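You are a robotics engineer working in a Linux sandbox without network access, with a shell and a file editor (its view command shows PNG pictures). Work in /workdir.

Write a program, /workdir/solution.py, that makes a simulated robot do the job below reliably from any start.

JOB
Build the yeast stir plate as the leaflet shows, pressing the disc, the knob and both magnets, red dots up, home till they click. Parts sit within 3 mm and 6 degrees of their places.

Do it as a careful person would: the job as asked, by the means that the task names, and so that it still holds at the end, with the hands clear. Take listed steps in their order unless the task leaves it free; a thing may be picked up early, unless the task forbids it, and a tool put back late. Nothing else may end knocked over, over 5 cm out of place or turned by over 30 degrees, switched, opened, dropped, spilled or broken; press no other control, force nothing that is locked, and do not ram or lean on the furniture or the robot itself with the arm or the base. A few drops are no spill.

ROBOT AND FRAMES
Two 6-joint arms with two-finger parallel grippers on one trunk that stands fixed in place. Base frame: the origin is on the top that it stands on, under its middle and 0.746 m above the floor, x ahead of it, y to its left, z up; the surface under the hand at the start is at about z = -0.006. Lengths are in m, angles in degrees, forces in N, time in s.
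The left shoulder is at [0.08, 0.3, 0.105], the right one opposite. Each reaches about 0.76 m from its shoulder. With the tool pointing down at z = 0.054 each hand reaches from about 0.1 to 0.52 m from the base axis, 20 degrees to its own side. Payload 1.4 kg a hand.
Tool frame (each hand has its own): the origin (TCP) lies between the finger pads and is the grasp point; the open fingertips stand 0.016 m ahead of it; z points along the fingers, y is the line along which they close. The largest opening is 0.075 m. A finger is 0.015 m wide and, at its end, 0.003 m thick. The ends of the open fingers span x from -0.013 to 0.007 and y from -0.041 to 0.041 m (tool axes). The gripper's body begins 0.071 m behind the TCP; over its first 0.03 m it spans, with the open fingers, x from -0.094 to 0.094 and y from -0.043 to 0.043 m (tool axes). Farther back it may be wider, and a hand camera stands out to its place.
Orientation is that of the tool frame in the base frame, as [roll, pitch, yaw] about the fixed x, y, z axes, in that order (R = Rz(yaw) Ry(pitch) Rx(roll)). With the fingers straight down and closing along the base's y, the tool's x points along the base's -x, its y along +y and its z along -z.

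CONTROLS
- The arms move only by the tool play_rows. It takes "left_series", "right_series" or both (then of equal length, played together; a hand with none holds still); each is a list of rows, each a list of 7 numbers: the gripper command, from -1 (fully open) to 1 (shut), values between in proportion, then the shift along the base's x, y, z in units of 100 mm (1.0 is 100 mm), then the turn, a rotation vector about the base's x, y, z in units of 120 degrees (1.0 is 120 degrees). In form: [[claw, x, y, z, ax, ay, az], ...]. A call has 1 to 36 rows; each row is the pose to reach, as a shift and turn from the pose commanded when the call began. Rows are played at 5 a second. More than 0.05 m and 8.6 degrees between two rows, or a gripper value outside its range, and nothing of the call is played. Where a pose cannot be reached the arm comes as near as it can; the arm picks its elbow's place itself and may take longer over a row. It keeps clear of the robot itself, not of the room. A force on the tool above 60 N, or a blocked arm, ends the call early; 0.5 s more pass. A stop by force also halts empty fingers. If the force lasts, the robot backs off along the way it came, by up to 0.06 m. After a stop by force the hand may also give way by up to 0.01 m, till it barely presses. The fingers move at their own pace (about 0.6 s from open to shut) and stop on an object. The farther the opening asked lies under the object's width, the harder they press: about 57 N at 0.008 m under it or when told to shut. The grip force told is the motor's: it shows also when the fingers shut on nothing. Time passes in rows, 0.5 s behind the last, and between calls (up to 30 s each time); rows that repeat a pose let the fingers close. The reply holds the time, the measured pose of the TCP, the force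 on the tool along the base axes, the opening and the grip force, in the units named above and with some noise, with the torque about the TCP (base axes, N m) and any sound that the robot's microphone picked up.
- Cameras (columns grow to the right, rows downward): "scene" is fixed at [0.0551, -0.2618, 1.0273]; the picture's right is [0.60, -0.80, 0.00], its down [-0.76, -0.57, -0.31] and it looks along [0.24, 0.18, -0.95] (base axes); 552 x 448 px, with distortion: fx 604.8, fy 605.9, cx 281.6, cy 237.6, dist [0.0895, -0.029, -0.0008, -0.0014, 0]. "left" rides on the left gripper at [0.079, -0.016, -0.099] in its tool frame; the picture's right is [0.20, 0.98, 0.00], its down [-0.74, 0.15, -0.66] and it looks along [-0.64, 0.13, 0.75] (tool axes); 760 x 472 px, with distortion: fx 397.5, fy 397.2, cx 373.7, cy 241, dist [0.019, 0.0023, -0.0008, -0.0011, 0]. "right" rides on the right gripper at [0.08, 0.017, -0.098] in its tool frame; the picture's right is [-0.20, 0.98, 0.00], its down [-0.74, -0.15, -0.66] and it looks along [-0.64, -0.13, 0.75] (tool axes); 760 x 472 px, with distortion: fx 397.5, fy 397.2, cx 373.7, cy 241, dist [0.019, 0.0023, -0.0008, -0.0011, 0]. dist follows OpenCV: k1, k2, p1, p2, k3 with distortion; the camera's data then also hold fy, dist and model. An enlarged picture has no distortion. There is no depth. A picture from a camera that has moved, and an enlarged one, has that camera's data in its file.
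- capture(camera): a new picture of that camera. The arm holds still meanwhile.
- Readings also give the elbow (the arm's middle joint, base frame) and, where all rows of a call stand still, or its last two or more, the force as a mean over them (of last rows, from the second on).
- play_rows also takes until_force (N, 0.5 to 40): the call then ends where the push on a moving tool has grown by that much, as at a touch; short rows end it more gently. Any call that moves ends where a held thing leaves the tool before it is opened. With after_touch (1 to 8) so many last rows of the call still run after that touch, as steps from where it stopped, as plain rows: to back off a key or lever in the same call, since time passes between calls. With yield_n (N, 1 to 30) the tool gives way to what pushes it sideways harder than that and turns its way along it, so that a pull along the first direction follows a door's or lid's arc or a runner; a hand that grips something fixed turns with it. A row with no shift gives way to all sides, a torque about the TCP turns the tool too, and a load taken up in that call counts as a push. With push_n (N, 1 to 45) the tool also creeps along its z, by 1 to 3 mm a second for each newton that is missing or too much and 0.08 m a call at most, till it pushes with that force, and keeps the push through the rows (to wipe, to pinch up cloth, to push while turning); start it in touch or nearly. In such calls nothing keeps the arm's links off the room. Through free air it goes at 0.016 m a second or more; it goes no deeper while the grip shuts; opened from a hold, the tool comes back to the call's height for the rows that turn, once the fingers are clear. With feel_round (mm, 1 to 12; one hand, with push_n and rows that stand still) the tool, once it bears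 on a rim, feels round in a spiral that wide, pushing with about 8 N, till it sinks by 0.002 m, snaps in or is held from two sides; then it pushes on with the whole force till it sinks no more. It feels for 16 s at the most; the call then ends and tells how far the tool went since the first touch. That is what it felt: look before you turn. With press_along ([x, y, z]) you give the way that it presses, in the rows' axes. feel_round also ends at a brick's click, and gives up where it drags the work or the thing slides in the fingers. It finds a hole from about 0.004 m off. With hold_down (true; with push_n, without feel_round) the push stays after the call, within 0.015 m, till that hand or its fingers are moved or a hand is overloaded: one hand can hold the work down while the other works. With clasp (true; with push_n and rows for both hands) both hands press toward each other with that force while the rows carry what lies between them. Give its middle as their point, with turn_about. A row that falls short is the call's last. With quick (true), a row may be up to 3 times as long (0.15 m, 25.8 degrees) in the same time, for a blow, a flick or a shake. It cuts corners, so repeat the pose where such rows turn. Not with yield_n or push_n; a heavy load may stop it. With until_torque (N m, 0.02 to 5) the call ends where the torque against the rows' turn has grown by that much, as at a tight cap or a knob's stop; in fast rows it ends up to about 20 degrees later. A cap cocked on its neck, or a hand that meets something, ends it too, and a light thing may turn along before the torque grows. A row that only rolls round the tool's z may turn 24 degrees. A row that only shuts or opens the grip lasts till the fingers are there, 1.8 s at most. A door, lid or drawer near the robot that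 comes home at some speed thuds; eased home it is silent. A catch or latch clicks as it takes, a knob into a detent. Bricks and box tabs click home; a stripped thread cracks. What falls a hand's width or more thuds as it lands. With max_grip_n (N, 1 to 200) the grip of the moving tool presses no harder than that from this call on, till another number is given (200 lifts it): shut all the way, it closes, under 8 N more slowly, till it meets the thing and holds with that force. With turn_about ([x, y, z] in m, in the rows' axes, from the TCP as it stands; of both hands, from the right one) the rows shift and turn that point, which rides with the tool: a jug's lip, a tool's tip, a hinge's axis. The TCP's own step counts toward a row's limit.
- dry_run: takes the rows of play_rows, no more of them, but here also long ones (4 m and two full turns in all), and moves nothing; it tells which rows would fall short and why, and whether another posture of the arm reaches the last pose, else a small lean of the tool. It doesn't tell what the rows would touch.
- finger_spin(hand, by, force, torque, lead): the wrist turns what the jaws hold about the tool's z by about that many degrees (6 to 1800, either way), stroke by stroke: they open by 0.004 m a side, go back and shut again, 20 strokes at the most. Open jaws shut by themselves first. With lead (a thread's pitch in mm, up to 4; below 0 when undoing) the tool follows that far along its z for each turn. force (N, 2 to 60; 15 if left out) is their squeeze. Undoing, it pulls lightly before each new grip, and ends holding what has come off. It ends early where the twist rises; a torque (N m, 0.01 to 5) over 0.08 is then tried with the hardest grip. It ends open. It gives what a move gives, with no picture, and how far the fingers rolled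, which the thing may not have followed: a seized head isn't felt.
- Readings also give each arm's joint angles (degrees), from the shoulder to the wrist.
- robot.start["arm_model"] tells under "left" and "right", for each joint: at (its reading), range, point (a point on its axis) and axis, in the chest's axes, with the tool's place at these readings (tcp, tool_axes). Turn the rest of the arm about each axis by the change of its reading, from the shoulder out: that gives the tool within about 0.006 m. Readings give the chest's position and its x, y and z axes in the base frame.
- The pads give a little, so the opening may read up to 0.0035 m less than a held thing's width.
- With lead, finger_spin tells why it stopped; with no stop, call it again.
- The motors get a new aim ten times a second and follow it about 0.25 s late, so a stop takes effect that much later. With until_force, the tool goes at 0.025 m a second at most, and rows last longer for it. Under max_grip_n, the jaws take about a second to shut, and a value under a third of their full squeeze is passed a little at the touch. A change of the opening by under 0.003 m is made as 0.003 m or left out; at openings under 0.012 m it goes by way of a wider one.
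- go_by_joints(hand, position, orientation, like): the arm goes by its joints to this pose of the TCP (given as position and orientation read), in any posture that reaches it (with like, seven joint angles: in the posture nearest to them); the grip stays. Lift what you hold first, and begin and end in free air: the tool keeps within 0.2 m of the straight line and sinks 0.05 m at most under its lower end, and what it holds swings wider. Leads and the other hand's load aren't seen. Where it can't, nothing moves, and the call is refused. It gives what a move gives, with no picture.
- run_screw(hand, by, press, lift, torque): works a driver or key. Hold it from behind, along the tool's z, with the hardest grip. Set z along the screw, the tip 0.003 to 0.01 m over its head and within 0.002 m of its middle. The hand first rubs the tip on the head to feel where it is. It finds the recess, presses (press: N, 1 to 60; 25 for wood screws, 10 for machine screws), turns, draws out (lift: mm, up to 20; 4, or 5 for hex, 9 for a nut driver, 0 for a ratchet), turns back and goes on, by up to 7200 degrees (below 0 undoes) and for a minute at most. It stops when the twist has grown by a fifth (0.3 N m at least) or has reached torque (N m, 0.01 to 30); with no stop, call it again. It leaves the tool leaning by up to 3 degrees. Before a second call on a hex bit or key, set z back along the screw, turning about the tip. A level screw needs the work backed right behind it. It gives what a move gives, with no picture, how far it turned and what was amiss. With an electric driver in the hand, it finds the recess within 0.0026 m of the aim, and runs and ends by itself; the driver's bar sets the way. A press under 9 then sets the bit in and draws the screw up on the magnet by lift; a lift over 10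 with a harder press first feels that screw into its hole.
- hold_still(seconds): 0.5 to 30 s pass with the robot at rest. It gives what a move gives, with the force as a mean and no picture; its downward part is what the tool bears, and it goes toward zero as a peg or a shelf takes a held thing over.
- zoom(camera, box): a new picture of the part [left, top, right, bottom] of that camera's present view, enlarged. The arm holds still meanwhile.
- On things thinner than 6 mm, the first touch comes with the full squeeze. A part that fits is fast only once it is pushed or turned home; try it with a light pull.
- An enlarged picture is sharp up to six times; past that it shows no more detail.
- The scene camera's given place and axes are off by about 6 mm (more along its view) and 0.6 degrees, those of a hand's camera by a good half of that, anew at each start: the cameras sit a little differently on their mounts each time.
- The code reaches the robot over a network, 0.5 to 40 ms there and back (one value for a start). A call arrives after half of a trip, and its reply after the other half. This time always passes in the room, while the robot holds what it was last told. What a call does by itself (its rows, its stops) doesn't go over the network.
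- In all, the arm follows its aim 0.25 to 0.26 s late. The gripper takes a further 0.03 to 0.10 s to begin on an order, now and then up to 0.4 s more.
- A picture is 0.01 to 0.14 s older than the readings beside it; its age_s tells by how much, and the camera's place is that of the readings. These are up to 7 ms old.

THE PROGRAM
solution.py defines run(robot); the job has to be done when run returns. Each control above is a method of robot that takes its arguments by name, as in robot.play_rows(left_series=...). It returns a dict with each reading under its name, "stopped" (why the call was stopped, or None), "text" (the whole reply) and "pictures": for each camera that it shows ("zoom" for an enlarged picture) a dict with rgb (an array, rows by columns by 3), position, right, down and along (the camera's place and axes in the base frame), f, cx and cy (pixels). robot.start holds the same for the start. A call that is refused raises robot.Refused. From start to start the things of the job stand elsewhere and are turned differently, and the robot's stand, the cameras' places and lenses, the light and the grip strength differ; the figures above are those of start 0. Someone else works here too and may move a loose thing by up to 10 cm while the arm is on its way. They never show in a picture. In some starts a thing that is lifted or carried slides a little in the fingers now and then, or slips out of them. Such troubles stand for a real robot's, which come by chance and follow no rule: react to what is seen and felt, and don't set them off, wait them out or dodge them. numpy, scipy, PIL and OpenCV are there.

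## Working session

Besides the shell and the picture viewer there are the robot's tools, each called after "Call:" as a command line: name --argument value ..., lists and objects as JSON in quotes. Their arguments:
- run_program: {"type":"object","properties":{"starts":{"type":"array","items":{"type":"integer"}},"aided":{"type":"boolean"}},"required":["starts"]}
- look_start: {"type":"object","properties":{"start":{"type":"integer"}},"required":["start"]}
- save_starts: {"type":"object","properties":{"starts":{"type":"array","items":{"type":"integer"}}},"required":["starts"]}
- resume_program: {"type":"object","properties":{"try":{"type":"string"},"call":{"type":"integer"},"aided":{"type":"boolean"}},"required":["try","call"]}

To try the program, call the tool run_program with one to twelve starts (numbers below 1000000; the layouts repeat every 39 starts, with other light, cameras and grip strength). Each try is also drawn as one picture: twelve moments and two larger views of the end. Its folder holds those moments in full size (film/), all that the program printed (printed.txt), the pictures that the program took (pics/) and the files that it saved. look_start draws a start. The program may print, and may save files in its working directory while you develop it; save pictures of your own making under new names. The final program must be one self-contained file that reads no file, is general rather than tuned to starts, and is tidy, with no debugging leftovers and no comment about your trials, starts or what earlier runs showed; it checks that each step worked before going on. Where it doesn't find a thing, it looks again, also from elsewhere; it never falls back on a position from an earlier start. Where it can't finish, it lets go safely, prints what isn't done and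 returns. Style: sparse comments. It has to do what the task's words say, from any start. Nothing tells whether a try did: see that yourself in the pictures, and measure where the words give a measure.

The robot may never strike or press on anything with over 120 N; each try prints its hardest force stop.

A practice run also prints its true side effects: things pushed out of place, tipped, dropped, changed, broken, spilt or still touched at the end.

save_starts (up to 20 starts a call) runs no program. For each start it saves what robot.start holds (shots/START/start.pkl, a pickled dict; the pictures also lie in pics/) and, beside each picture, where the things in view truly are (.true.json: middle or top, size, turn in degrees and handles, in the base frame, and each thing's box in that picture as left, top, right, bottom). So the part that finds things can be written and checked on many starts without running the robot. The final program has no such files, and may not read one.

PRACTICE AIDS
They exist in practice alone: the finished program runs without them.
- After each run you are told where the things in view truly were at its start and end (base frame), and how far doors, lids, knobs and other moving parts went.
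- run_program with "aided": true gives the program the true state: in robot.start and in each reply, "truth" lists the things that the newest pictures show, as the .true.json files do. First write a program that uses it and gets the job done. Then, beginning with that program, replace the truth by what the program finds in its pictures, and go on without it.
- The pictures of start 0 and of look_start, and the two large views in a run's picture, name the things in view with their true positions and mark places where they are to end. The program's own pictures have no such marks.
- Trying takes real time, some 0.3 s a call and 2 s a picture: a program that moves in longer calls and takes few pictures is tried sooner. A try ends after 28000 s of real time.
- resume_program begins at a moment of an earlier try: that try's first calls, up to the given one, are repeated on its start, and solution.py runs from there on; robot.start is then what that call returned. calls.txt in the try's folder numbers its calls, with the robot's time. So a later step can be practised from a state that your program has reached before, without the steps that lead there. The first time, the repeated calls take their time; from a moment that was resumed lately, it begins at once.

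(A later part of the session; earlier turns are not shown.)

```bash
cd /workdir && cat src/k_plan.py src/l_look.py
```

```text
# ---------------------------------------------------------------- planning

HOVER = 45 * MM
PAD = np.array([0.5, 0, 11.4]) * MM

# G is the tool's pose in the thing's frame; wide is the opening on the way down
Grip = namedtuple("Grip", "G width wide cost")
Move = namedtuple("Move", "cost arm grip goal")

# where a part belongs on its parent (mm), how many ways round it fits, and how far above that it starts to enter
Seat = namedtuple("Seat", "parent places ways entry clicks")
SEATS = {"board": Seat("case", [(0, 47.1, 6)], 2, 20, False),
         "fan": Seat("case", [(0, 0, 10)], 4, 23, False),
         "disc": Seat("fan", [(0, 0, 18.6)], 2, 5, True),
         "magnet": Seat("disc", [(-14.5, 0, 6), (14.5, 0, 6)], 1, 6, True),
         "top": Seat("case", [(0, 0, 43.5)], 4, 6.5, False),
         "knob": Seat("case", [(0, -92.1, 31.8)], 1, 10, True)}
ROUND = ("magnet", "knob")

# where a fingertip drags a part: so many mm ahead of its middle, and so high
DRAGS = {"top": (45, 8.8), "fan": (9, 17.5), "disc": (0, 12), "knob": (-3, 19), "magnet": (0, 12)}


def grip_at(point, yaw, tilt, width, slack=9, cost=0.0):
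    """The grip whose fingertips reach down to the point (m); angles in degrees, slack in mm a side."""
    pad_height = (5 * np.cos(tilt * DEG) + 6.5 * abs(np.sin(tilt * DEG))) * MM
    G = pose(np.array(point) + pad_height * EZ, pointing_down(yaw * DEG, tilt * DEG)) @ pose(-PAD)
    return Grip(G, width, min(width + 2 * slack * MM, OPEN), cost + (9 - slack) / 5)


def grips(thing):
    s = thing.world.scale * MM
    tilts = [(tilt, abs(tilt) / 25) for tilt in (0, 12, -12, 24, -24, 35, 44)]
    if thing.rest is LYING:
        back = inv(resized(LYING, thing.world.scale))
        flat = [grip_at((0, 0, 1.5 * MM), yaw, tilt, (12 if yaw % 180 else 15) * s, slack, cost)
                for yaw in range(0, 360, 90) for tilt, cost in tilts for slack in (9, 4)]
        return [grip._replace(G=back @ grip.G) for grip in flat]
    if thing.kind == "case":
        walls = [((-62.2, -15), 90), ((62.2, -15), 90), ((0, -62.2), 0), ((0, 62.2), 0)]
        return [grip_at(np.array([*place, 34]) * s, yaw + flip, tilt, 3.7 * s, 9, cost + (place[1] > 0))
                for place, yaw in walls for flip in (0, 180) for tilt, cost in tilts]
    tip, width, step = {"board": (27, 1.6, 180), "fan": (5, 60, 90), "disc": (3, 48, 15), "magnet": (8.5, 12, 15),
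                        "top": (11.5, 57.8, 15), "knob": (5, 27.4, 15)}[thing.kind]
    return [grip_at((0, 0, tip * s), yaw, tilt, width * s, 9, cost) for yaw in range(0, 360, step) for tilt, cost in tilts]


def raising_grips(magnet):
    """Slanted grips on a lying magnet, from the side of its dot."""
    s, back = magnet.world.scale * MM, inv(resized(LYING, magnet.world.scale))
    flat = [grip_at((0, -along * s, 1.5 * MM), yaw, tilt, 12 * s, slack, cost) for slack in (9, 4)
            for yaw, tilt, along, cost in ((90, 44, 3, 0), (-90, -29, 1.5, 0.5))]
    return [grip._replace(G=back @ grip.G) for grip in flat]


def presses(part):
    """Shut fingers set on top of a part."""
    top = part.shape.corners[:, 2].max() * part.world.scale
    return [grip_at((0, 0, top), yaw, tilt, 0, 0, abs(tilt) / 10) for yaw in range(0, 360, 15) for tilt in (0, 10, -10, 20)]


def fingertip_at(hand, point, slope, roll):
    """Tool pose that sets the shut fingertips on the point, with the fingers sloping away from the arm's foot."""
    outward = point - ARM_BASE[hand]
    R = pointing_down(np.arctan2(outward[1], outward[0]), slope * DEG) @ rot(EZ * roll * DEG)
    tips = moved_balls(pose(R=R), hand_balls(hand, 0)[hand_balls(hand, 0)[:, 2] > 15 * MM])[:, :3]
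    return pose(point - tips[tips[:, 2] < tips[:, 2].min() + MM].mean(0), R)


def effort(arm, T, opening, obstacles, hover=HOVER):
    """How awkward it is to come straight down to this tool pose; infinite where it can't be done."""
    joints, margin = [], 1.0
    for height in (0, hover):
        q = solve_joints(arm.hand, shifted(T, height * EZ))
        if joint_margin(q) < -5 * DEG:
            return np.inf
        joints.append(q)
        margin = min(margin, joint_margin(arm.motor_angles(q)))
    gripper = moved_balls(T, hand_balls(arm.hand, opening))
    if margin < 2 * DEG or (gripper[:, 2] - gripper[:, 3]).min() < arm.world.table:
        return np.inf
    room = ROOMY
    for t in (0, 0.25, 1):
        room = min(room, arm.room(joints[0] + t * (joints[1] - joints[0]), opening, obstacles))
        if room < 0:
            return np.inf
    return float(ramp(np.array(margin), 14 * DEG, 0) + 1.5 * ramp(np.array(room), 8 * MM, 0))


def cheapest(moves, extra):
    """The move with the least cost once the extra cost is added, or None."""
    best = None
    for move in sorted(moves, key=lambda m: m.cost):
        if best and move.cost >= best.cost - 0.05:
            break
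        cost = move.cost + extra(move)
        if cost < (best.cost if best else np.inf):
            best = move._replace(cost=cost)
    return best


def feasible(moves, extra):
    priced = (move._replace(cost=move.cost + extra(move)) for move in moves)
    return [move for move in priced if np.isfinite(move.cost)]


class Planner:
    """Chooses arm, grip and, where no grip serves both ends of a move, a stop on the table."""

    def __init__(self, bench):
        self.bench, self.world = bench, bench.world
        self.random, self.jitter = np.random.default_rng(0), 0.0
        self.footing = [base[:2] for base in ARM_BASE.values()]

    def moves(self, some_grips, goal=None):
        return [Move(grip.cost + self.jitter * self.random.random(), arm, grip, goal)
                for arm in self.bench.arms for grip in some_grips]

    def taking(self, thing, T=None):
        """The cost of taking the thing at that pose, for each move."""
        T, obstacles = thing.T if T is None else T, self.bench.obstacles(without=[thing])
        return lambda move, at=T: effort(move.arm, at @ move.grip.G, move.grip.wide, obstacles)

    def parent(self, part):
        return getattr(self.bench, SEATS[part.kind].parent)

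    def seats(self, part):
        """The free poses at which the part belongs, in its parent's frame."""
        seat, parent = SEATS[part.kind], self.parent(part)
        taken = [other.offset[:3, 3] for other in self.bench.things if other.carrier is parent and other is not part]
        square_up = -yaw_of(parent.offset) if part.kind == "disc" else 0
        return [pose(np.array(place) * MM) @ spin(square_up + 2 * np.pi * k / seat.ways)
                for place in seat.places for k in range(seat.ways)
                if all(norm(np.array(place) * MM - other) > 8 * MM for other in taken)]

    def seating(self, part, some_grips, case_pose=None):
        """The moves that can end with the part in its seat, with the case where it is or at another pose."""
        bench, scale = self.bench, self.world.scale
        base, obstacles = self.parent(part).T, bench.obstacles(without=[part])
        if case_pose is not None:
            base, body = case_pose @ inv(bench.case.T) @ base, bench.body(bench.case)
            obstacles = bench.obstacles(without=[part] + [t for t in bench.things if t.root is bench.case])
            obstacles.append(Obstacle(apply(case_pose, body.corners * scale), MM, moved_solids(case_pose, body.solids, scale)))
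        hover = (SEATS[part.kind].entry + 25) * MM
        moves = [move for seat in self.seats(part) for move in self.moves(some_grips, seat)]
        if part is bench.top:  # it hides all of the case but a console beside the fingers
            moves = [move._replace(cost=move.cost + 4 * abs((move.goal @ move.grip.G)[0, 1])) for move in moves]
        return feasible(moves, lambda move: effort(
            move.arm, base @ resized(move.goal, scale) @ move.grip.G, move.grip.width + 5 * MM, obstacles, hover))

    def direct(self, part, endings):
        """The best move that takes the part from where it is to its seat."""
        if part.kind in ROUND:
            best = {}
            for move in sorted(endings, key=lambda m: -m.cost):
                best[move.arm, round(move.grip.G[2, 0], 2)] = move
            endings = [move._replace(grip=move.grip._replace(G=spin(a) @ move.grip.G), goal=move.goal @ spin(-a))
                       for move in best.values() for a in np.radians(np.arange(0, 360, 15))]
        return cheapest(endings, self.taking(part)), endings

    def going_on(self, part):
        """The best way to its seat for a part that is already held."""
        grip = part.holder.grip._replace(G=inv(part.offset))
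        turns = np.radians(np.arange(0, 360, 15 if part.kind in ROUND else 360))
        endings = [move._replace(goal=move.goal @ spin(a)) for a in turns
                   for move in self.seating(part, [grip._replace(G=spin(a) @ grip.G)]) if move.arm is part.holder]
        return min(endings, key=lambda move: move.cost, default=None)

    def stops(self, thing, rest, turns):
        """Free poses on the table for the thing, the nearest and roomiest first."""
        bench, here = self.bench, thing.middle()
        self.footing += [other.middle()[:2] for other in bench.things if other.on_table]
        edges = hull_planes(np.vstack([self.footing, leaflet_corners(*bench.leaflet)[:, :2]]))
        places = table_grid(0.02, 0)[5:30, 10:-10, :2].reshape(-1, 2) + self.random.random(2) * 0.02
        places = places[(places @ edges[:, :2].T + edges[:, 2]).max(1) < 0.02]
        obstacles = [Obstacle(o.corners, o.margin) for o in bench.obstacles(without=[thing] + [t for t, _ in bench.riders(thing)])]
        radius = np.ptp(thing.shape.corners[:, :2], axis=0).min() / 2
        rooms = np.array([clearance(obstacles, np.array([[x, y, self.world.table + 5 * MM, radius]]), 0.07) for x, y in places])
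        costs = 3 * np.linalg.norm(places - here[:2], axis=1) + ramp(rooms, 0.07, 0)
        now = yaw_of(thing.T @ inv(thing.rest))
        order = sorted((cost + 0.3 * abs(wrap(turn)), *place, now + turn)
                       for cost, place, room in zip(costs, places, rooms) if room > 12 * MM for turn in turns)
        balls = thing.balls(np.eye(4))
        for cost, x, y, yaw in order:
            T = self.world.resting(x, y, yaw, rest)
            yield cost, T, lambda at=T: clearance(obstacles, moved_balls(at, balls)) > 10 * MM

    def transfer(self, thing, some_grips, arms, sequel, rest=None, step=30):
        """The best move to a stop on the table within reach of one of the arms; sequel prices what follows there."""
        taking = self.taking(thing)
        starts = [Move(0, thing.holder, some_grips[0], None)] if thing.holder else feasible(self.moves(some_grips), taking)
        if not starts:
            return None
        found, began = [], time.process_time()
        for cost, T, free in self.stops(thing, thing.rest if rest is None else rest, np.radians(np.arange(0, 360, step))):
            spans = {arm: norm((T[:3, 3] - ARM_BASE[arm.hand])[:2]) for arm in self.bench.arms}
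            if not any(0.17 < spans[arm] < 0.44 for arm in arms) or not any(spans[move.arm] < 0.6 for move in starts):
                continue
            move = free() and cheapest(starts, lambda m: taking(m, T))
            cost += move.cost + sequel(T) if move else np.inf
            if np.isfinite(cost):
                found.append(move._replace(cost=cost, goal=T))
            if len(found) >= 25 or time.process_time() - began > (5 if found else 40):
                break
        dbg("transfer", thing.kind, len(starts), len(found), time.process_time() - began)  #D
        return min(found, key=lambda m: m.cost, default=None)

    def price(self, moves, extra):
        best = cheapest(moves, extra)
        return best.cost if best else np.inf

    def handing_over(self, part, endings):
        taking = self.taking(part)
        return self.transfer(part, grips(part), {move.arm for move in endings},
                             lambda T: self.price(endings, lambda move: taking(move, T)))

    def setting_down(self, thing):
        return self.transfer(thing, [thing.holder.grip], [thing.holder], lambda T: 0)

    def pressing(self, part):
        return cheapest(self.moves(presses(part)), self.taking(part))

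    def dragging(self, part):
        """The stroke of the fingertips that slides a part toward easy reach; its goal is the shift."""
        T, here, moves = part.T, part.middle(), []
        obstacles, (lead, height) = self.bench.obstacles(without=[part]), np.array(DRAGS[part.kind]) * MM * self.world.scale

        def awkward(point):
            return 30 * min(max(abs(norm((point - base)[:2]) - 0.33) - 0.1, 0) for base in ARM_BASE.values())

        for heading in np.radians(np.arange(0, 360, 15)):
            way, room = rot(EZ * heading) @ EX, ROOMY
            touch = np.array([*here[:2], self.world.table + height]) + lead * way
            for length in np.arange(1, 7) * 0.02:
                room = clearance(obstacles, part.balls(shifted(T, length * way)), room)
                cost = awkward(here + length * way)
                if room > 5 * MM and length > 0.03 and cost <= max(awkward(here) - 0.5, 0):
                    moves += [Move(cost + ramp(room, ROOMY, 0) + 3 * length + slope / 40 + self.jitter * self.random.random(),
                                   arm, (touch, slope, roll), length * way) for arm in self.bench.arms
                              for slope in (0, 20, 40, 50, 60, 68, 74) for roll in (0, -45, 45, -90, 90)]

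        def stroke(move):
            start = fingertip_at(move.arm.hand, *move.grip)
            cost = effort(move.arm, start, 0, obstacles, 25 * MM)
            return cost + (effort(move.arm, shifted(start, move.goal), 0, obstacles) if np.isfinite(cost) else 0)

        move = cheapest([move for move in moves if norm(here - ARM_BASE[move.arm.hand]) < 0.85], stroke)
        return move and move._replace(grip=Grip(inv(T) @ fingertip_at(move.arm.hand, *move.grip), 0, 0, 0))

    def raising(self, magnet, endings):
        """The move that leaves a lying magnet nearly upright, or else one to where that can be done."""
        lean = 17 * DEG
        leaning = pose(EZ * 5.2 * MM * np.sin(lean)) @ spin(lean, EX)
        taking, slanted = self.taking(magnet), raising_grips(magnet)

        def afterwards(T):
            return min(self.price(endings, lambda move: taking(move, pose(T[:3, 3] * [1, 1, 0] + self.world.table * EZ))), 3)

        for arms in ({move.arm for move in endings}, self.bench.arms):
            move = self.transfer(magnet, slanted, arms, afterwards, leaning)
            if move:
                return move, UPRIGHT
        options = self.moves(slanted)
        return self.transfer(magnet, grips(magnet), self.bench.arms,
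                             lambda T: self.price(options, lambda move: taking(move, T))), LYING

    def case_cost(self, T):
        """How awkward the case is to work in at this pose."""
        spans = np.array([np.linalg.norm(apply(T, [(0, 0, 0), (0, -0.092, 0)])[:, :2] - base[:2], axis=1)
                          for base in ARM_BASE.values()])
        strain = np.maximum(ramp(spans, np.array([0.41, 0.45]), np.array([0.47, 0.53])), ramp(spans, 0.19, 0.15)).max(1)
        return float(4 * strain.min() + 0.7 * strain.max())

    def shifting_case(self, part):
        """The move that brings the case to where this part can be put in."""
        case, takes = self.bench.case, feasible(self.moves(grips(part)), self.taking(part))

        def afterwards(T):
            if part.kind != "board":
                return self.case_cost(T)
            endings = self.seating(part, [move.grip for move in takes], T)
            return self.case_cost(T) + min((end.cost + take.cost for end in endings for take in takes
                                            if end.arm is take.arm and end.grip is take.grip), default=np.inf)

        return self.transfer(case, grips(case), self.bench.arms, afterwards, step=20)


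# ----------------------------------------------------------- looking round

class Lookout:
    """Moves the arms so that the cameras see what is needed."""

    def __init__(self, bench):
        self.bench, self.world = bench, bench.world

    def begin(self):
        bench, pictures = self.bench, self.bench.robot.start["pictures"]
        bench.learn_leaflet(bench.view("scene", pictures["scene"]))
        for arm in bench.arms:
            bench.learn_mount(arm, bench.view(arm.hand, pictures[arm.hand]))
        first_views = [bench.view(hand, pictures[hand]) for hand in HANDS]
        for arm in bench.arms:
            arm.slide(chain(arm.hand, [arm.joints[0], *TUCKED[1:]])[0], 35 * MM)
        bench.learn_leaflet(bench.overview("scene"))
        if bench.leaflet is None:
            raise Setback("the leaflet is not in sight")
        for view in first_views:
            bench.learn_colours(view)
        self.survey()
        bench.learn_leaflet(bench.overview("scene"))
        for arm in bench.arms:
            self.calibrate(arm)

    def survey(self):
        for arm in self.bench.arms:
            arm.park()
        self.bench.register(self.bench.mosaic())

    def make_way(self, arm):
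        for other in self.bench.arms:
            if other is not arm:
                other.park()

    def vantage(self, arms, point, distance, cost):
        """The best move that has a camera look at the point; cost prices the direction of view."""
        obstacles, moves = self.bench.obstacles(), []
        for arm, yaw, tilt in itertools.product(arms, range(0, 360, 15), (-15, 0, 15, 30)):
            mount, R = self.world.mount(arm.hand), pointing_down(yaw * DEG, tilt * DEG)
            ray = R @ mount[:3, :3] @ unit([0, -0.27, 1])
            for span in distance * np.array([1, 1.3, 1.7]):
                T = pose(point - span * ray - R @ mount[:3, 3], R)
                if T[2, 3] > self.world.table + 75 * MM:
                    moves.append(Move(cost(ray) + span / distance, arm, None, T))
        return cheapest(moves, lambda move: effort(move.arm, move.goal, OPEN, obstacles, 0) + 3 * float(
            move.arm.room(solve_joints(move.arm.hand, move.goal, stretch=True), OPEN, obstacles) < 15 * MM))

    def go(self, move):
        if move:
            self.make_way(move.arm)
            move.arm.travel(move.goal, OPEN)
        return move

    def calibrate(self, arm):
        """Looks at the larger things from several sides, which shows the errors of the arm's joints."""
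        bench, base = self.bench, ARM_BASE[arm.hand]
        self.make_way(arm)
        for k, (side, slope) in enumerate(((0, 25), (-70, 30), (70, 20), (15, 50))):
            marks = sorted((thing.middle() for thing in (bench.case, bench.top, bench.fan, bench.block) if not thing.missing),
                           key=lambda point: abs(norm(point - base) - 0.35))
            point = marks[k % len(marks[:2])] if marks else np.array([0.35, base[1] / 2, 0])
            outward = rot(EZ * side * DEG) @ unit((point - base) * [1, 1, 0])
            wanted = np.sin(slope * DEG) * outward - np.cos(slope * DEG) * EZ
            if self.go(self.vantage([arm], point, 0.3, lambda ray: 5 * angle_between(ray, wanted))):
                bench.register(bench.overview(arm.hand))
        arm.set_opening(25 * MM)
        bench.learn_mount(arm, bench.close_up(arm, apply(arm.T, finger_shape(arm.width / 2 / MM).corners)))

    def find(self, thing):
        """Searches with each camera in turn till the thing is found."""
        bench = self.bench
        for arm in bench.arms:
            inward = -1 if arm.hand == "left" else 1
            for bearing, tilt in ((-20, 20), (15, 25), (50, 25), (60, 0), (20, -5), (-25, -5)):
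                if not thing.root.missing or arm.load:
                    break
                q = np.radians([inward * bearing, -9, 14, 85 - tilt, 0, 0])
                self.make_way(arm)
                if arm.room(q, OPEN, bench.obstacles(arm, rough=True)) > 5 * MM:
                    arm.travel(chain(arm.hand, q)[0], OPEN)
                    bench.register(bench.overview(arm.hand))
        if thing.root.missing:
            bench.no_magnets.clear()
            raise Setback(f"the {thing.root.kind} is not to be found")

    def check(self, arm, thing):
        """The pose of a thing of the table as this arm's camera shows it from where it is."""
        bench = self.bench
        for border in (15 * MM, 40 * MM):
            T = bench.confirm(bench.close_up(arm, apply(thing.T, bench.body(thing).corners * self.world.scale), border), thing)
            if T is not None:
                return T
        if thing.kind == "magnet" and not thing.dot_seen:
            bench.no_magnets.append(thing.middle())
        thing.missing = True
        bench.register(bench.overview(arm.hand))
        raise (Setback if thing.missing else Replan)(f"the {thing.kind} is not where it was")

    def face(self, thing, normal):
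        """Looks at one side of a thing."""
        point = thing.middle()
        screens = [hull_planes(other.corners(), 5 * MM) for other in self.bench.others(thing.root)]
        move = self.go(self.vantage(self.bench.arms, point, 0.2, lambda ray: 4 * max(ray @ normal, -0.65)
                                    + 9 * hidden(screens, point[None] - 0.01 * ray, point - 0.2 * ray)[0]))
        if move:
            self.check(move.arm, thing.root)

    def find_dot(self, magnet):
        """Makes sure by its red dot that this is a magnet, and which way it lies."""
        place, end = magnet.middle(), magnet.T[:3, 2]
        for normal in (end, -end):
            self.face(magnet, normal if abs(end[2]) < 0.5 else magnet.T[:3, 2] + EZ)
            if magnet.dot_seen or magnet.rest is HEADLONG:
                return
        self.bench.no_magnets.append(place)
        magnet.lose()
        raise Setback("no red dot is to be seen")
```

```bash
cd /workdir && cat src/m_handle.py src/n_job.py src/x_dev.py; cat s.sh r.sh m.sh
```

```text
# ---------------------------------------------------------------- handling

class Handler:
    """Takes things, sets them down and puts them in, guided by the hand's camera."""

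    def __init__(self, bench, plan, lookout):
        self.bench, self.world, self.plan, self.lookout = bench, bench.world, plan, lookout

    def level(self, thing, T):
        """The pose of a thing of the table with the place and heading of T."""
        flat = T @ inv(resized(thing.rest, self.world.scale))
        return flat_pose(*flat[:3, 3], yaw_of(flat)) @ resized(thing.rest, self.world.scale)

    def pick(self, thing, move):
        arm, grip, root, rest = move.arm, move.grip, thing.root, thing.rest
        planned = target = thing.T @ grip.G
        self.lookout.make_way(arm)
        arm.travel(shifted(target, HOVER * EZ), grip.wide + 12 * MM)
        for height in (18 * MM, 0):
            seen = self.level(root, self.lookout.check(arm, root))
            target = seen @ inv(root.T) @ thing.T @ grip.G
            shift, turn = gap(planned, target)
            dbg("  pick", thing.kind, shift / MM, turn / DEG)  #D
            if thing.rest is not rest or norm(shift) > 12 * MM or norm(turn) > 20 * DEG:
                raise Replan
            if height:
                arm.set_opening(grip.wide)
            arm.settle(shifted(target, height * EZ), 0.5 * MM + height / 6)
        held = inv(arm.T) @ target @ inv(grip.G)
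        arm.set_opening(0)
        dbg("  width", arm.width / MM, grip.width / MM, gap(arm.T, target)[0] / MM)  #D
        if not arm.grips(grip.width):
            arm.set_opening(grip.wide)
            raise Setback(f"the {thing.kind} is not in the fingers")
        shift, turn = gap(pose(PAD), held @ grip.G @ pose(PAD))
        thing.ride(arm, pose(PAD + shift * [1, 0, 1], rot(turn * EY)) @ pose(-PAD) @ inv(grip.G))
        arm.load, arm.grip = thing, grip
        self.watch_load(arm, lifted=False)
        arm.rise(20 * MM, 5 * MM)
        arm.rise(HOVER - 20 * MM)
        arm.check_load()

    def watch_load(self, arm, view=None, lifted=True):
        """Measures how the held thing sits in the fingers. Once lifted, it can only have slid down or swung."""
        thing, tool, scale = arm.load, arm.T, self.world.scale
        view = view or self.bench.close_up(arm, thing.corners())
        about_pad = inv(tool @ pose(PAD)) @ thing.T
        shape = Shape(1).joined([(self.bench.body(thing), pose(about_pad[:3, :3].T @ about_pad[:3, 3] / scale))])
        guess = pose(apply(tool, PAD), thing.T[:3, :3])
        axes = np.column_stack([np.cross(tool[:3, 1], EZ), tool[:3, 1], EZ])
        shifts, turns, drops = ([0.4, 0.4, 1], [0.7, 2.5, 2], (0, 2.5, 5)) if lifted else ([1.5, 0.7, 1], [0.7, 1, 3], (0,))
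        stiffness, blockers = leeway(np.array(shifts), np.array(turns), axes=axes), self.bench.blockers(view, thing)
        fits = [fit_shape([view], shape, shifted(guess, -drop * MM * EZ), scale, stiffness, blockers, (2.5, 1.2, 0.6))
                for drop in drops]
        fit = max(fits, key=lambda f: f.score + 0.1 * (f is fits[0]))
        dbg_held(view, thing, shape, fit, guess, axes, blockers)  #D
        if fit.score > 0.5:
            thing.offset = inv(tool) @ fit.T @ inv(guess) @ thing.T

    def release(self, arm, opening):
        arm.load = None
        arm.relax()
        arm.set_opening(opening)
        arm.rise(15 * MM, 6 * MM)
        arm.rise(HOVER - 15 * MM)

    def put_down(self, arm, T, rest):
        thing = arm.load
        arm.travel(shifted(T @ inv(thing.offset), 30 * MM * EZ))
        self.watch_load(arm)
        target = T @ inv(thing.offset)
        arm.settle(shifted(target, 6 * MM * EZ), 2 * MM)
        self.lower(arm, shifted(target, -3 * MM * EZ), 4 * MM)
        arm.check_load()
        thing.stand(thing.T if rest is thing.rest else pose(thing.T[:3, 3]), rest, 3, 5)
        self.release(arm, arm.grip.width + 18 * MM)
        self.lookout.check(arm, thing)

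    def drag(self, thing, move):
        arm = move.arm
        self.lookout.make_way(arm)
        arm.travel(shifted(thing.T @ move.grip.G, 25 * MM * EZ), OPEN)
        planned, seen = thing.T, self.level(thing, self.lookout.check(arm, thing))
        if norm(gap(planned, seen)[0]) > 20 * MM:
            raise Replan
        target = shifted(planned @ move.grip.G, gap(planned, seen)[0])
        arm.set_opening(0)
        arm.settle(shifted(target, 6 * MM * EZ), 1.5 * MM)
        self.lower(arm, target, 12 * MM)
        start = arm.T
        arm.slide(shifted(arm.aim, move.goal - 4 * MM * EZ), 5 * MM)
        dbg("  dragged", gap(start, arm.T)[0] / MM, arm.force)  #D
        thing.stand(shifted(seen, gap(start, arm.T)[0]), thing.rest, 8, 15)
        arm.relax()
        arm.rise(HOVER)
        arm.set_opening(OPEN)
        self.lookout.check(arm, thing)

    def line_up(self, arm, base, base_pose, seat, height):
        """Brings the held part that high over its seat on the base; returns the base's pose as seen from there."""
        bench, part = self.bench, arm.load
        for _ in range(4):
            arm.settle(shifted(base_pose @ seat @ inv(part.offset), height * EZ), 0.45 * MM)
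            arm.check_load()
            view = bench.close_up(arm, np.vstack([part.corners(), part.corners(base_pose @ seat)]),
                                  (60 if part.kind == "top" else 20) * MM)
            self.watch_load(arm, view)
            blockers = bench.blockers(view, base)
            fit = fit_shape([view], bench.body(base), base_pose, self.world.scale,
                            leeway(np.array([1, 1, 0.5]), 0.3), blockers, (3, 1.5, 0.7))
            dbg_fit(bench, view, base, fit, blockers, gap(base_pose @ seat, fit.T @ seat)[0] / MM)  #D
            if fit.score > 0.45:
                base_pose = fit.T
            shift, turn = gap(part.T, base_pose @ seat)
            dbg("  line", shift / MM, turn / DEG)  #D
            dbg_truth(bench, part.kind, False)  #D
            if norm(shift[:2]) < 0.7 * MM and norm(turn) < 1.2 * DEG:
                break
        return base_pose

    def lower(self, arm, target, firmly=6 * MM):
        """Lowers the tool toward the pose, keeping it in line, till it bears on something; returns what is left."""
        held_up = 0.0
        while held_up < firmly and arm.T[2, 3] > target[2, 3] - 3 * MM:
            (shift, turn), before = gap(arm.T, target), arm.T[2, 3]
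            arm.nudge(0.4 * shift * [1, 1, 0] * (held_up < 3 * MM) - 2 * MM * EZ, 0.3 * turn * (held_up < 3 * MM))
            held_up = max(held_up + 1.8 * MM - (before - arm.T[2, 3]), 0)
        dbg("  lowered", gap(target, arm.T)[0] / MM, arm.force)  #D
        return arm.T[2, 3] - target[2, 3]

    def feel_round(self, arm, target, depth):
        """Rubs the part round on what it bears on till it sinks to that height over its seat."""
        centre = arm.aim
        for radius in np.array([2, 3, 4, 5]) * MM:
            for quarter in np.split(np.linspace(0, 2 * np.pi, 16), 4):
                arm.play([shifted(centre, radius * np.array([np.cos(a), np.sin(a), 0])) for a in quarter])
                dbg("    feel", gap(target, arm.T)[0] / MM, arm.force)  #D
                if arm.T[2, 3] - target[2, 3] < depth:
                    arm.nudge(gap(arm.aim, arm.read)[0] * [1, 1, 0])
                    return True
        return False

    def press(self, arm, target, force, clicks):
        """Presses down, with that force at the most, till there are more clicks."""
        while self.bench.clicks == clicks and arm.force[2] < force and arm.strain < 0.13 \
                and arm.T[2, 3] > target[2, 3] - (3 + force / 4) * MM:
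            step = np.append(np.clip(0.3 * arm.force[:2], -2, 2), -5) * MM
            if arm.slide(shifted(arm.aim, step), 2 * MM, rest=2):
                break
            dbg("    press", gap(target, arm.T)[0] / MM, arm.force)  #D
        arm.relax()
        return self.bench.clicks > clicks

    def insert(self, arm, parent, goal, entry, force):
        """Sets the held part into its place on the parent and presses it with that force."""
        bench, part, base = self.bench, arm.load, parent.root
        seat, entry = inv(base.T) @ parent.T @ resized(goal, self.world.scale), entry * MM * self.world.scale
        self.lookout.make_way(arm)
        arm.travel(shifted(base.T @ seat @ inv(part.offset), (entry + 30 * MM) * EZ))
        self.watch_load(arm)
        base_pose, clicks = base.T if part is bench.top else self.lookout.check(arm, base), bench.clicks
        for _ in range(3):
            base_pose = self.line_up(arm, base, base_pose, seat, entry + 3 * MM)
            target = base_pose @ seat @ inv(part.offset)
            left = self.lower(arm, target)
            if left > entry - 1.5 * MM and bench.clicks == clicks and self.feel_round(arm, target, left - 2 * MM):
                left = self.lower(arm, target)
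            if left < entry - 1.5 * MM or bench.clicks > clicks:
                break
            arm.relax()
        else:
            raise Setback(f"the {part.kind} does not go in")
        part.clicked = self.press(arm, target, force, clicks)
        part.ride(parent, goal)
        self.release(arm, arm.grip.width + 5 * MM)

    def push_home(self, part, move):
        """Presses a part that sits in its seat with the shut fingertips."""
        arm, clicks = move.arm, self.bench.clicks
        self.lookout.make_way(arm)
        arm.travel(shifted(part.T @ move.grip.G, HOVER * EZ), 0)
        target = self.lookout.check(arm, part.root) @ inv(part.root.T) @ part.T @ move.grip.G
        arm.settle(shifted(target, 4 * MM * EZ))
        self.lower(arm, target)
        part.clicked = self.press(arm, target, 48 if SEATS[part.kind].clicks else 12, clicks)
        arm.rise(HOVER)

    def inspect(self, arm, part):
        """Measures how far the part stands out of its seat; None if it isn't seen there."""
        bench, scale = self.bench, self.world.scale
        arm.set_opening(max(arm.width, 45 * MM))
        home = self.lookout.check(arm, bench.case) @ inv(bench.case.T) @ part.T
        view = bench.close_up(arm, part.corners(home), 12 * MM)
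        blockers = bench.blockers(view, part)
        fits = [fit_shape([view], part.shape, shifted(home, h * MM * EZ), scale,
                          leeway(np.array([0.5, 0.5, 3]), np.array([1, 1, 3])), blockers, (2.5, 1.2, 0.7)) for h in (0, 4, 8)]
        fit = max(fits, key=lambda f: f.score + 0.1 * (f is fits[0]))
        shift, turn = gap(home, fit.T)
        dbg("  SEATED", part.kind, shift / MM, turn / DEG, part.clicked)  #D
        dbg_truth(bench, part.kind, False)  #D
        if not bench.convincing(view, part, fit, blockers, 0.1):
            return None
        if part is bench.fan or part is bench.disc:
            part.offset = part.offset @ flat_pose(*(shift @ home[:3, :3])[:2] / scale, 0, turn[2])
        return max(shift[2], norm(shift[:2])) + norm(turn[:2]) * np.ptp(part.shape.corners[:, 0]) / 2


# ------------------------------------------------------------------ the job

class Job:
    def __init__(self, robot):
        self.bench = bench = Bench(robot)
        self.plan, self.lookout = Planner(bench), Lookout(bench)
        self.handler = Handler(bench, self.plan, self.lookout)
        self.steps = [bench.board, bench.fan, bench.disc, *bench.magnets, bench.top, bench.knob]

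    def carry(self, thing, move, rest):
        if not move:
            return self.drag(thing)
        dbg("CARRY", thing.kind, move.arm.hand, move.cost, move.goal[:3, 3])  #D
        if not thing.holder:
            self.handler.pick(thing, move)
        return self.handler.put_down(move.arm, move.goal, rest)

    def drag(self, thing):
        move = thing.kind in DRAGS and not thing.carrier and self.plan.dragging(thing)
        if not move:
            raise Setback(f"no grip reaches the {thing.kind}")
        dbg("DRAG", thing.kind, move.arm.hand, move.cost, move.goal)  #D
        self.handler.drag(thing, move)

    def put_in(self, part, move):
        dbg("FIT", part.kind, move.arm.hand, move.cost, -np.arcsin(move.grip.G[2, 0]) / DEG)  #D
        seat = SEATS[part.kind]
        if not part.holder:
            self.handler.pick(part, move)
        self.handler.insert(move.arm, self.plan.parent(part), move.goal, seat.entry, 22 if seat.clicks else 6)
        self.finish(part, move.arm)

    def finish(self, part, arm):
        """Checks a part in its seat, and presses it home if need be."""
        for pressed in range(3):
            proud = self.handler.inspect(arm, part)
            if proud is None and not part.clicked:
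                part.lose()
                raise Setback(f"the {part.kind} is not in its seat")
            part.fitted = part.clicked or proud < (2.2 + 0.7 * pressed) * MM and (pressed == 2 or not SEATS[part.kind].clicks)
            move = not part.fitted and pressed < 2 and self.plan.pressing(part)
            if not move:
                break
            self.handler.push_home(part, move)
            arm = move.arm

    def advance(self, part):
        """Takes one step toward having the part in its seat."""
        plan, case = self.plan, self.bench.case
        self.lookout.find(case)
        if part.holder:
            move = part.rest is UPRIGHT and plan.going_on(part)
            return self.put_in(part, move) if move else self.carry(part, plan.setting_down(part), part.rest)
        self.lookout.find(part)
        if part.kind == "magnet" and not part.dot_seen:
            self.lookout.find_dot(part)
        standing = copy.copy(part)
        standing.rest = UPRIGHT
        move, endings = plan.direct(standing, plan.seating(part, grips(standing)))
        if not endings or part.kind == "board" and (not move or plan.case_cost(case.T) > 2):
            self.carry(case, plan.shifting_case(part), UPRIGHT)
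        elif part.rest is LYING:
            self.carry(part, *plan.raising(part, endings))
        elif move:
            self.put_in(part, move)
        else:
            self.carry(part, plan.handing_over(part, endings), UPRIGHT)

    def recover(self):
        for arm in self.bench.arms:
            arm.relax()
            if arm.load and not arm.grips(arm.grip.width):
                arm.load.lose()
                arm.load = None
        self.lookout.survey()

    def work(self):
        self.lookout.begin()
        for part in self.steps:
            for _ in range(8):
                try:
                    self.advance(part)
                except Replan as trouble:
                    dbg("REPLAN", trouble)  #D
                except Setback as trouble:
                    dbg("SETBACK", trouble)  #D
                    self.recover()
                if part.fitted:
                    break
            else:
                break
        self.lookout.survey()
        dbg_truth(self.bench)  #D


def run(robot):
    Job(robot).work()


import os, pickle, traceback
np.set_printoptions(precision=2, suppress=True, linewidth=200)
DBG = {"out": None, "n": 0, "truth": None, "clock": 0, "calls": 0, "pics": 0, "save": True}
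SHORTN = {'stir plate case': 'case', 'speed board': 'board', 'fan': 'fan', 'stir plate top': 'top', 'magnet disc': 'disc', 'magnet': 'magnet', 'speed knob': 'knob', 'slotted block': 'block'}
def dbg(*a):
    if DBG["out"] is None: DBG["out"] = open("out.txt", "w")
    print("%d|%.0f" % (DBG["calls"], DBG["clock"]), *[round(float(x), 3) if isinstance(x, (float, np.floating)) else x for x in a], file=DBG["out"], flush=True)
def dbg_reply(r):
    if "clock" not in r:
        if "heard" in r["text"]: dbg("  TEXT in picture", r["text"])
        return
    DBG["clock"] = r["clock"]
    x = [l[:260] for l in r['text'].split('\n') if not l.startswith(('left_', 'right_', 'left joints', 'right joints', 'chest', 'clock', 'stops so far', 'hardest'))]
    if x: dbg("  TEXT", x)
def dbg_draw(view, name, points, corners, size=420):
    if not DBG["save"]: return ""
    im = (255 * (view.rgb[..., ::-1] / 255.) ** 0.65).astype(np.uint8)
    uv = np.clip(view.project(corners), 0, view.size)
    c = (uv.min(0) + uv.max(0)) / 2; h = max(np.ptp(uv, axis=0).max() * 0.6, 10); k = size / (2 * h)
    im = cv2.warpAffine(im, np.array([[k, 0, -k * (c[0] - h)], [0, k, -k * (c[1] - h)]]), (size, size))
    for u in (view.project(points) - c + h) * k:
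        cv2.circle(im, (int(u[0] * 16), int(u[1] * 16)), 10, (0, 255, 0), -1, cv2.LINE_AA, 4)
    DBG["n"] += 1
    cv2.imwrite("f%03d_%s.jpg" % (DBG["n"], name), im)
    return "f%03d" % DBG["n"]
def dbg_fit(bench, view, thing, fit, blockers, *more):
    shape = bench.body(thing)
    n = dbg_draw(view, thing.kind, visible_edges(view, shape, fit.T, fit.scale, blockers)[0], apply(fit.T, shape.corners * fit.scale))
    dbg("  fit", n, thing.kind, "%.2f n%d" % (fit.score, fit.count), *more)
def dbg_held(view, thing, shape, fit, guess, axes, blockers):
    n = dbg_draw(view, "held", visible_edges(view, shape, fit.T, fit.scale, blockers)[0], apply(fit.T, shape.corners * fit.scale))
    d, w = gap(guess, fit.T)
    dbg("  held", n, thing.kind, "%.2f n%d" % (fit.score, fit.count), d @ axes / MM, w @ axes / DEG)
def dbg_magnet(bench, view, middle, scores, k, T, ray):
    m = apply(T, EZ * bench.world.scale * MAGNET_HEIGHT / 2)
    T = shifted(T, view.T[:3, 3] + ray * norm(m - view.T[:3, 3]) - m)
    n = dbg_draw(view, "magnet", apply(T, SHAPES["magnet"].corners * bench.world.scale), middle + box_corners(-1, 1, -1, 1, 0, 0) * 0.02, 260)
    dbg("  magnet", n, middle[:2], "k", k, "%.2f rival %.2f lying %.2f up %.2f" % (scores[k], scores[(k + 18) % 36], scores[:36].max(), scores[36]))
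def true_T(t, sc):
    T = flat_pose(*t['centre'][:2], t['foot_top_z'][0], t['yaw'] * DEG)
    return T @ pose((0, 25 * MM * sc, 0)) if 'case' in t['name'] else T
def dbg_state(bench):
    o = []
    for t in bench.things:
        if not t.on_table: o.append(t.kind + ":-"); continue
        c = [x for x in DBG["truth"] or [] if SHORTN.get(x["name"]) == t.kind]
        if not c: o.append(t.kind + "?" * t.missing + "@%d,%d" % tuple(t.middle()[:2] / MM)); continue
        x = min(c, key=lambda x: norm(x["centre"] - t.middle()))
        per = {"fan": 90, "top": 90, "disc": 180, "block": 180, "knob": 1e-9}.get(t.kind, 360)
        o.append("%s%s(%.0f,%.0f,%.0f)" % (t.kind, "?" * t.missing, *(t.middle() - x["centre"])[:2] / MM, wrap(yaw_of(t.T) / DEG - x["yaw"], per)))
    dbg("  state s=%.3f z=%.1f" % (bench.world.scale, bench.world.table / MM), *o)
def dbg_truth(bench, kind=None, fresh=True):
    if not DBG["truth"]: return
    if fresh: bench.robot.hold_still(seconds=0.5)
    c = [x for x in DBG["truth"] if "case" in x["name"]]
    if not c: return
    C = true_T(c[0], bench.world.scale); o = []
    for x in DBG["truth"]:
        k = SHORTN.get(x["name"]); p = apply(inv(C), x["centre"]) / bench.world.scale
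        if k and k != "case" and (kind == k or kind is None) and norm(p[:2]) < 0.12:
            o.append("%s(%.1f,%.1f z%.1f yaw%.0f tilt%d)" % (k, *p[:2] / MM, (x["foot_top_z"][0] - C[2, 3]) / MM / bench.world.scale, wrap(x["yaw"] - c[0]["yaw"], 360), x["tilt"]))
    dbg("  TRUTH", *o)
class Spy:
    def __init__(s, r):
        s.r = r; s.start = r.start; s.Refused = r.Refused; DBG["truth"] = r.start.get("truth")
    def __getattr__(s, name):
        def call(**kw):
            out = getattr(s.r, name)(**kw); DBG["calls"] += 1
            if out.get("truth"): DBG["truth"] = out["truth"]
            return out
        return call
if "run" in globals():
    _run = run
    def run(robot):
        t = time.process_time()
        try: _run(Spy(robot))
        except Exception:
            dbg(traceback.format_exc()); raise
        dbg("END cpu", time.process_time() - t)
#!/bin/bash
# s.sh run... : one-screen summary
for r in "$@"; do for d in runs/${r}_start*; do echo "== $d"; grep -E "CARRY|FIT|DRAG|SETBACK|REPLAN|SEATED|Error|END|TEXT|NOT DONE" $d/out.txt | grep -v "heard: snap'\]" | sed 's/\[ */[/g; s/  */ /g; s/ \]/]/g' | python -c "
import sys,re
o=[]
for l in sys.stdin:
    l=l.strip(); n,l=l.split(' ',1) if '|' in l[:9] else ('',l); n=n.split('|')[0]
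    if l.startswith('SEATED'):
        v=[abs(float(x)) for x in re.findall(r'-?\d+\.\d*',l)]; l='ok' if max(v[:3])<1.3 and max(v[3:])<2.5 else l
        o.append(l)
    elif l.startswith('FIT'): w=l.split(); o.append(f'{n}:{w[1]}-{w[2][0]}')
    elif l.startswith('CARRY'): w=l.split(); o.append(f'{n}:carry {w[1]}-{w[2][0]}')
    else: o.append(n+':'+l[:110])
print('; '.join(o)[:${N:-1300}])
"; done; done
#!/bin/bash
# r.sh run from to [exclude] : out.txt by call numbers
awk -F'|' -v a=$2 -v b=$3 '$1+0>=a && $1+0<=b' runs/$1/out.txt | grep -vE "${4:-^$}" | sed 's/\[ */[/g; s/  */ /g; s/ \]/]/g; s/|[0-9]*//' | cut -c1-${W:-150}
#!/bin/bash
# m.sh rundir cols scale n n n
d=runs/$1; c=$2; s=$3; shift 3
python mont.py tmp/m.jpg $c $s $(for n in "$@"; do ls $d/f$(printf %03d $n)_*; done)
```

```bash
cd /workdir && cat src/d_fit.py | grep -nE "^def |^class |    def |\"\"\"" ; sed -n 1,110p src/c_shapes.py; cat tmp/ft2.py; cat tmp/ft.py | head -30; cat ed.py
```

```text
5:def scaled(T, scale):
9:def tones(view):
10:    """The picture on a scale that evens out dark and bright edges, and the size of its grain there."""
18:def visible_edges(view, shape, T, scale, blockers=(), margin=2):
19:    """Edge samples in sight: places and tangents in the base frame, weights and indices."""
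28:def edge_frames(view, points, tangents):
34:def edges_across(view, uv, along, across, reach, keep=5):
35:    """Offsets (px) and strengths (0 to 1) of the clearest edges on a short line across each sample."""
54:def nudged(T, scale, step):
58:def leeway(shift, turn, size=1e-5, axes=np.eye(3)):
59:    """Stiffness of a guess that may be off by so many mm and degrees along the axes, and by a share in size."""
67:class Fit:
68:    """Pose and size of a shape, the share and the number of its edges found, and how sure each unknown is."""
70:    def __init__(self, T, scale, score=0.0, count=0.0, information=None):
75:def edge_equations(view, shape, T, scale, blockers, reach):
90:def fit_shape(views, shape, T, scale, stiffness, blockers=(), reaches=(3, 1.5, 1), anchor=None):
91:    """Moves a shape till its edges lie on those of the pictures; the anchor pose holds it with that stiffness."""
116:def edge_maps(view, shrink):
117:    """For eight directions, how clearly an edge runs so near each pixel of the shrunk picture."""
135:def search_shape(view, shape, poses, scale, shifts, grid, blockers=(), best=4):
136:    """The best of the poses, each tried at all the shifts; grid is their spacing in m."""
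158:def level_shifts(radius, grid, heights=(0.0,)):


# ------------------------------------------------------------------ shapes

def hull_planes(corners, grow=0.0):
    planes = np.unique(ConvexHull(corners).equations.round(7), axis=0)
    planes[:, -1] -= grow
    return planes


def hidden(solids, points, eye):
    """Which of the points lie behind one of the convex solids, as seen from the eye."""
    if not solids:
        return np.zeros(len(points), bool)
    planes = np.concatenate(solids)
    first = np.cumsum([0] + [len(s) for s in solids[:-1]])
    height = points @ planes[:, :3].T + planes[:, 3]
    rise = (eye - points) @ planes[:, :3].T
    t = -height / np.where(np.abs(rise) < 1e-12, 1e-12, rise)
    enter = np.maximum.reduceat(np.where(rise <= -1e-12, t, 0), first, axis=1)
    leave = np.minimum.reduceat(np.where(rise > -1e-12, t, 1), first, axis=1)
    return (np.maximum(enter, 0) < np.minimum(leave, 1)).any(1)


def moved_solids(T, solids, scale=1.0):
    back = np.diag([1, 1, 1, scale]) @ inv(T)
    return [planes @ back for planes in solids]


class Shape:
    """Edges and convex solids of a thing; built in mm at its nominal size, kept in m."""

    def __init__(self, step):
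        self.step = step
        self.samples = np.zeros((0, 9))
        self.solids = []
        self.corners = np.zeros((0, 3))
        self.paint = np.zeros((0, 3))

    def _add(self, points, tangents, weight, radius=0.0, flare=0.0):
        rows = np.zeros((len(points), 9))
        rows[:, :3], rows[:, 3:6] = points * MM, unit(tangents)
        rows[:, 6], rows[:, 7], rows[:, 8] = weight, radius * MM, flare
        self.samples = np.vstack([self.samples, rows])

    def _spread(self, length, step):
        n = max(int(round(length / (step or self.step))), 1)
        return (np.arange(n) + 0.5) / n

    def line(self, a, b, weight=1.0, step=None):
        a, b = np.array(a, float), np.array(b, float)
        self._add(a + self._spread(norm(b - a), step)[:, None] * (b - a), b - a, weight)

    def path(self, corners, z, weight=1.0, step=None, closed=True):
        for a, b in zip(corners, corners[1:] + corners[:closed]):
            self.line((*a, z), (*b, z), weight, step)

    def uprights(self, corners, z0, z1, weight=1.0, step=None):
        for corner in corners:
            self.line((*corner, z0), (*corner, z1), weight, step)

    def ring(self, x, y, z, radius, weight=1.0, step=None):
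        a = 2 * np.pi * self._spread(2 * np.pi * radius, step)
        self._add(np.c_[x + radius * np.cos(a), y + radius * np.sin(a), z + 0 * a],
                  np.c_[-np.sin(a), np.cos(a), 0 * a], weight)

    def solid(self, corners):
        corners = np.array(corners, float) * MM
        self.solids.append(hull_planes(corners, -0.1 * MM))
        self.corners = np.vstack([self.corners, corners])

    def prism(self, corners, z0, z1):
        self.solid([(*c, z) for c in corners for z in (z0, z1)])

    def cone(self, x, y, z0, z1, r0, r1, weight=1.0, step=None):
        """An upright round solid with its two outlines, which depend on the view."""
        a = np.arange(16) * np.pi / 8
        self.solid([(x + r * np.cos(b), y + r * np.sin(b), z) for b in a for r, z in ((r0, z0), (r1, z1))])
        t = self._spread(z1 - z0, step)
        for side in (-1, 1) if weight else ():
            self._add(np.c_[x + 0 * t, y + 0 * t, z0 + t * (z1 - z0)], EZ, weight,
                      side * (r0 + t * (r1 - r0)), side * (r1 - r0) / (z1 - z0))

    def painted(self, xs, ys, zs):
        """Marks points just off the skin where the thing has its own colour."""
        self.paint = np.vstack([self.paint, np.array(list(itertools.product(xs, ys, zs))) * MM])

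    def joined(self, others):
        """This shape with others on it, each given with its pose."""
        whole = copy.copy(self)
        for other, T in others:
            rows = other.samples.copy()
            rows[:, :3], rows[:, 3:6] = apply(T, rows[:, :3]), rows[:, 3:6] @ T[:3, :3].T
            whole.samples = np.vstack([whole.samples, rows])
            whole.solids = whole.solids + moved_solids(T, other.solids)
            whole.corners = np.vstack([whole.corners, apply(T, other.corners)])
            whole.paint = self.paint if len(self.paint) else apply(T, other.paint)
        return whole

    def seen_from(self, eye):
        """Points, tangents and weights of the edge samples, and which of them face the eye."""
        points, tangents = self.samples[:, :3], self.samples[:, 3:6]
        radius, flare = self.samples[:, 7:8], self.samples[:, 8:9]
        level = (eye - points) * [1, 1, 0]
        reach = np.linalg.norm(level, axis=1, keepdims=True) + 1e-9
        lean = (np.abs(radius) + np.sign(radius) * flare * (eye[2] - points[:, 2:])) / reach
        outward = np.sign(radius) * lean * level / reach
        outward += np.sqrt(np.maximum(1 - lean ** 2, 0)) * np.cross(EZ, level / reach)
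        points, tangents = points + radius * outward, unit(tangents + flare * outward)
        seen = (np.abs(lean[:, 0]) < 0.9) & ~hidden(self.solids, points, eye)
import sys;sys.path.insert(0,'.');sys.path.insert(0,'tmp')
from ft import *
import inspect
def stand_shape(hx=45,hy=110,cx=60,cy=300,r=52,px=0,pz=0):
    s=Shape(5)
    for a in (-1,1):
        plate=oblong(cx-hx,cx+hx,a*(cy-hy),a*(cy+hy))
        s.prism(plate,-3,0); s.path(plate,0)
        s.cone(60,a*300,0,130,40,60,0)
    s.ring(px,0,pz,r,step=3); s.cone(0,0,0,30,47,47,0); s.cone(0,0,30,600,22,22,0)
    return s
OBS=[]
for r in sorted(glob.glob('runs/02[346]_start*')):
    V=mosaic(r[5:]); sp=np.diag([(12*MM)**2]*3+[(0.6*DEG)**2]*3)
    f=sight(V,stand_shape(),np.eye(4),1,sp,[]); OBS.append(['stand',V,f.T,1,[]])
src=open('tmp/f3.py').read()
exec(src[src.index('def bundle'):src.index("if __name__")])
sh=bundle('stand',OBS,['cx','cy'],(3,2,2,1.5,1,1))
for o in OBS: print(o[2][:3,3]/MM,rotvec(o[2][:3,:3])/DEG)
mont([draw(o[1],[(sh,o[2],o[3])],o[4],crop=0.7,size=600) for o in OBS[:2]],2,'tmp/a.png')
import sys;sys.path.insert(0,'.')
from dev import *
import json
from PIL import Image
def mosaic(run):
    fs=sorted(glob.glob(f'runs/{run}/pics/*_zoom.png'))[:9]
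    return View(stitched([{**json.load(open(f[:-3]+'json')),'rgb':np.array(Image.open(f).convert('RGB'))} for f in fs]))
if __name__=='__main__':
    ims=[]
    for r in ('023_start0','026_start13','026_start2'):
        V=mosaic(r)
        for p in ((0.06,0.25),(0,0),(0.06,-0.25)):
            s=Shape(6);s.prism(square(80),0,1)
            if p[0]: s.path(oblong(-40,40,-102+50*np.sign(p[1]),102+50*np.sign(p[1])),12)
            else: s.ring(0,0,12,55)
            ims.append(draw(V,[(s,pose((*p,0)),1)],crop=1.0,size=330))
    mont(ims,3,'tmp/a.png')
import sys
def sub(f,a,b,n=1):
    p='/workdir/src/'+f; s=open(p).read()
    assert s.count(a)>=1, (f,'NOT FOUND',a[:70])
    assert n!=1 or s.count(a)==1, (f,'AMBIGUOUS',a[:70])
    open(p,'w').write(s.replace(a,b))
def between(f,a,b,new):
    p='/workdir/src/'+f; s=open(p).read(); i=s.index(a); j=s.index(b,i+1) if b else len(s)
    open(p,'w').write(s[:i]+new+s[j:])
```

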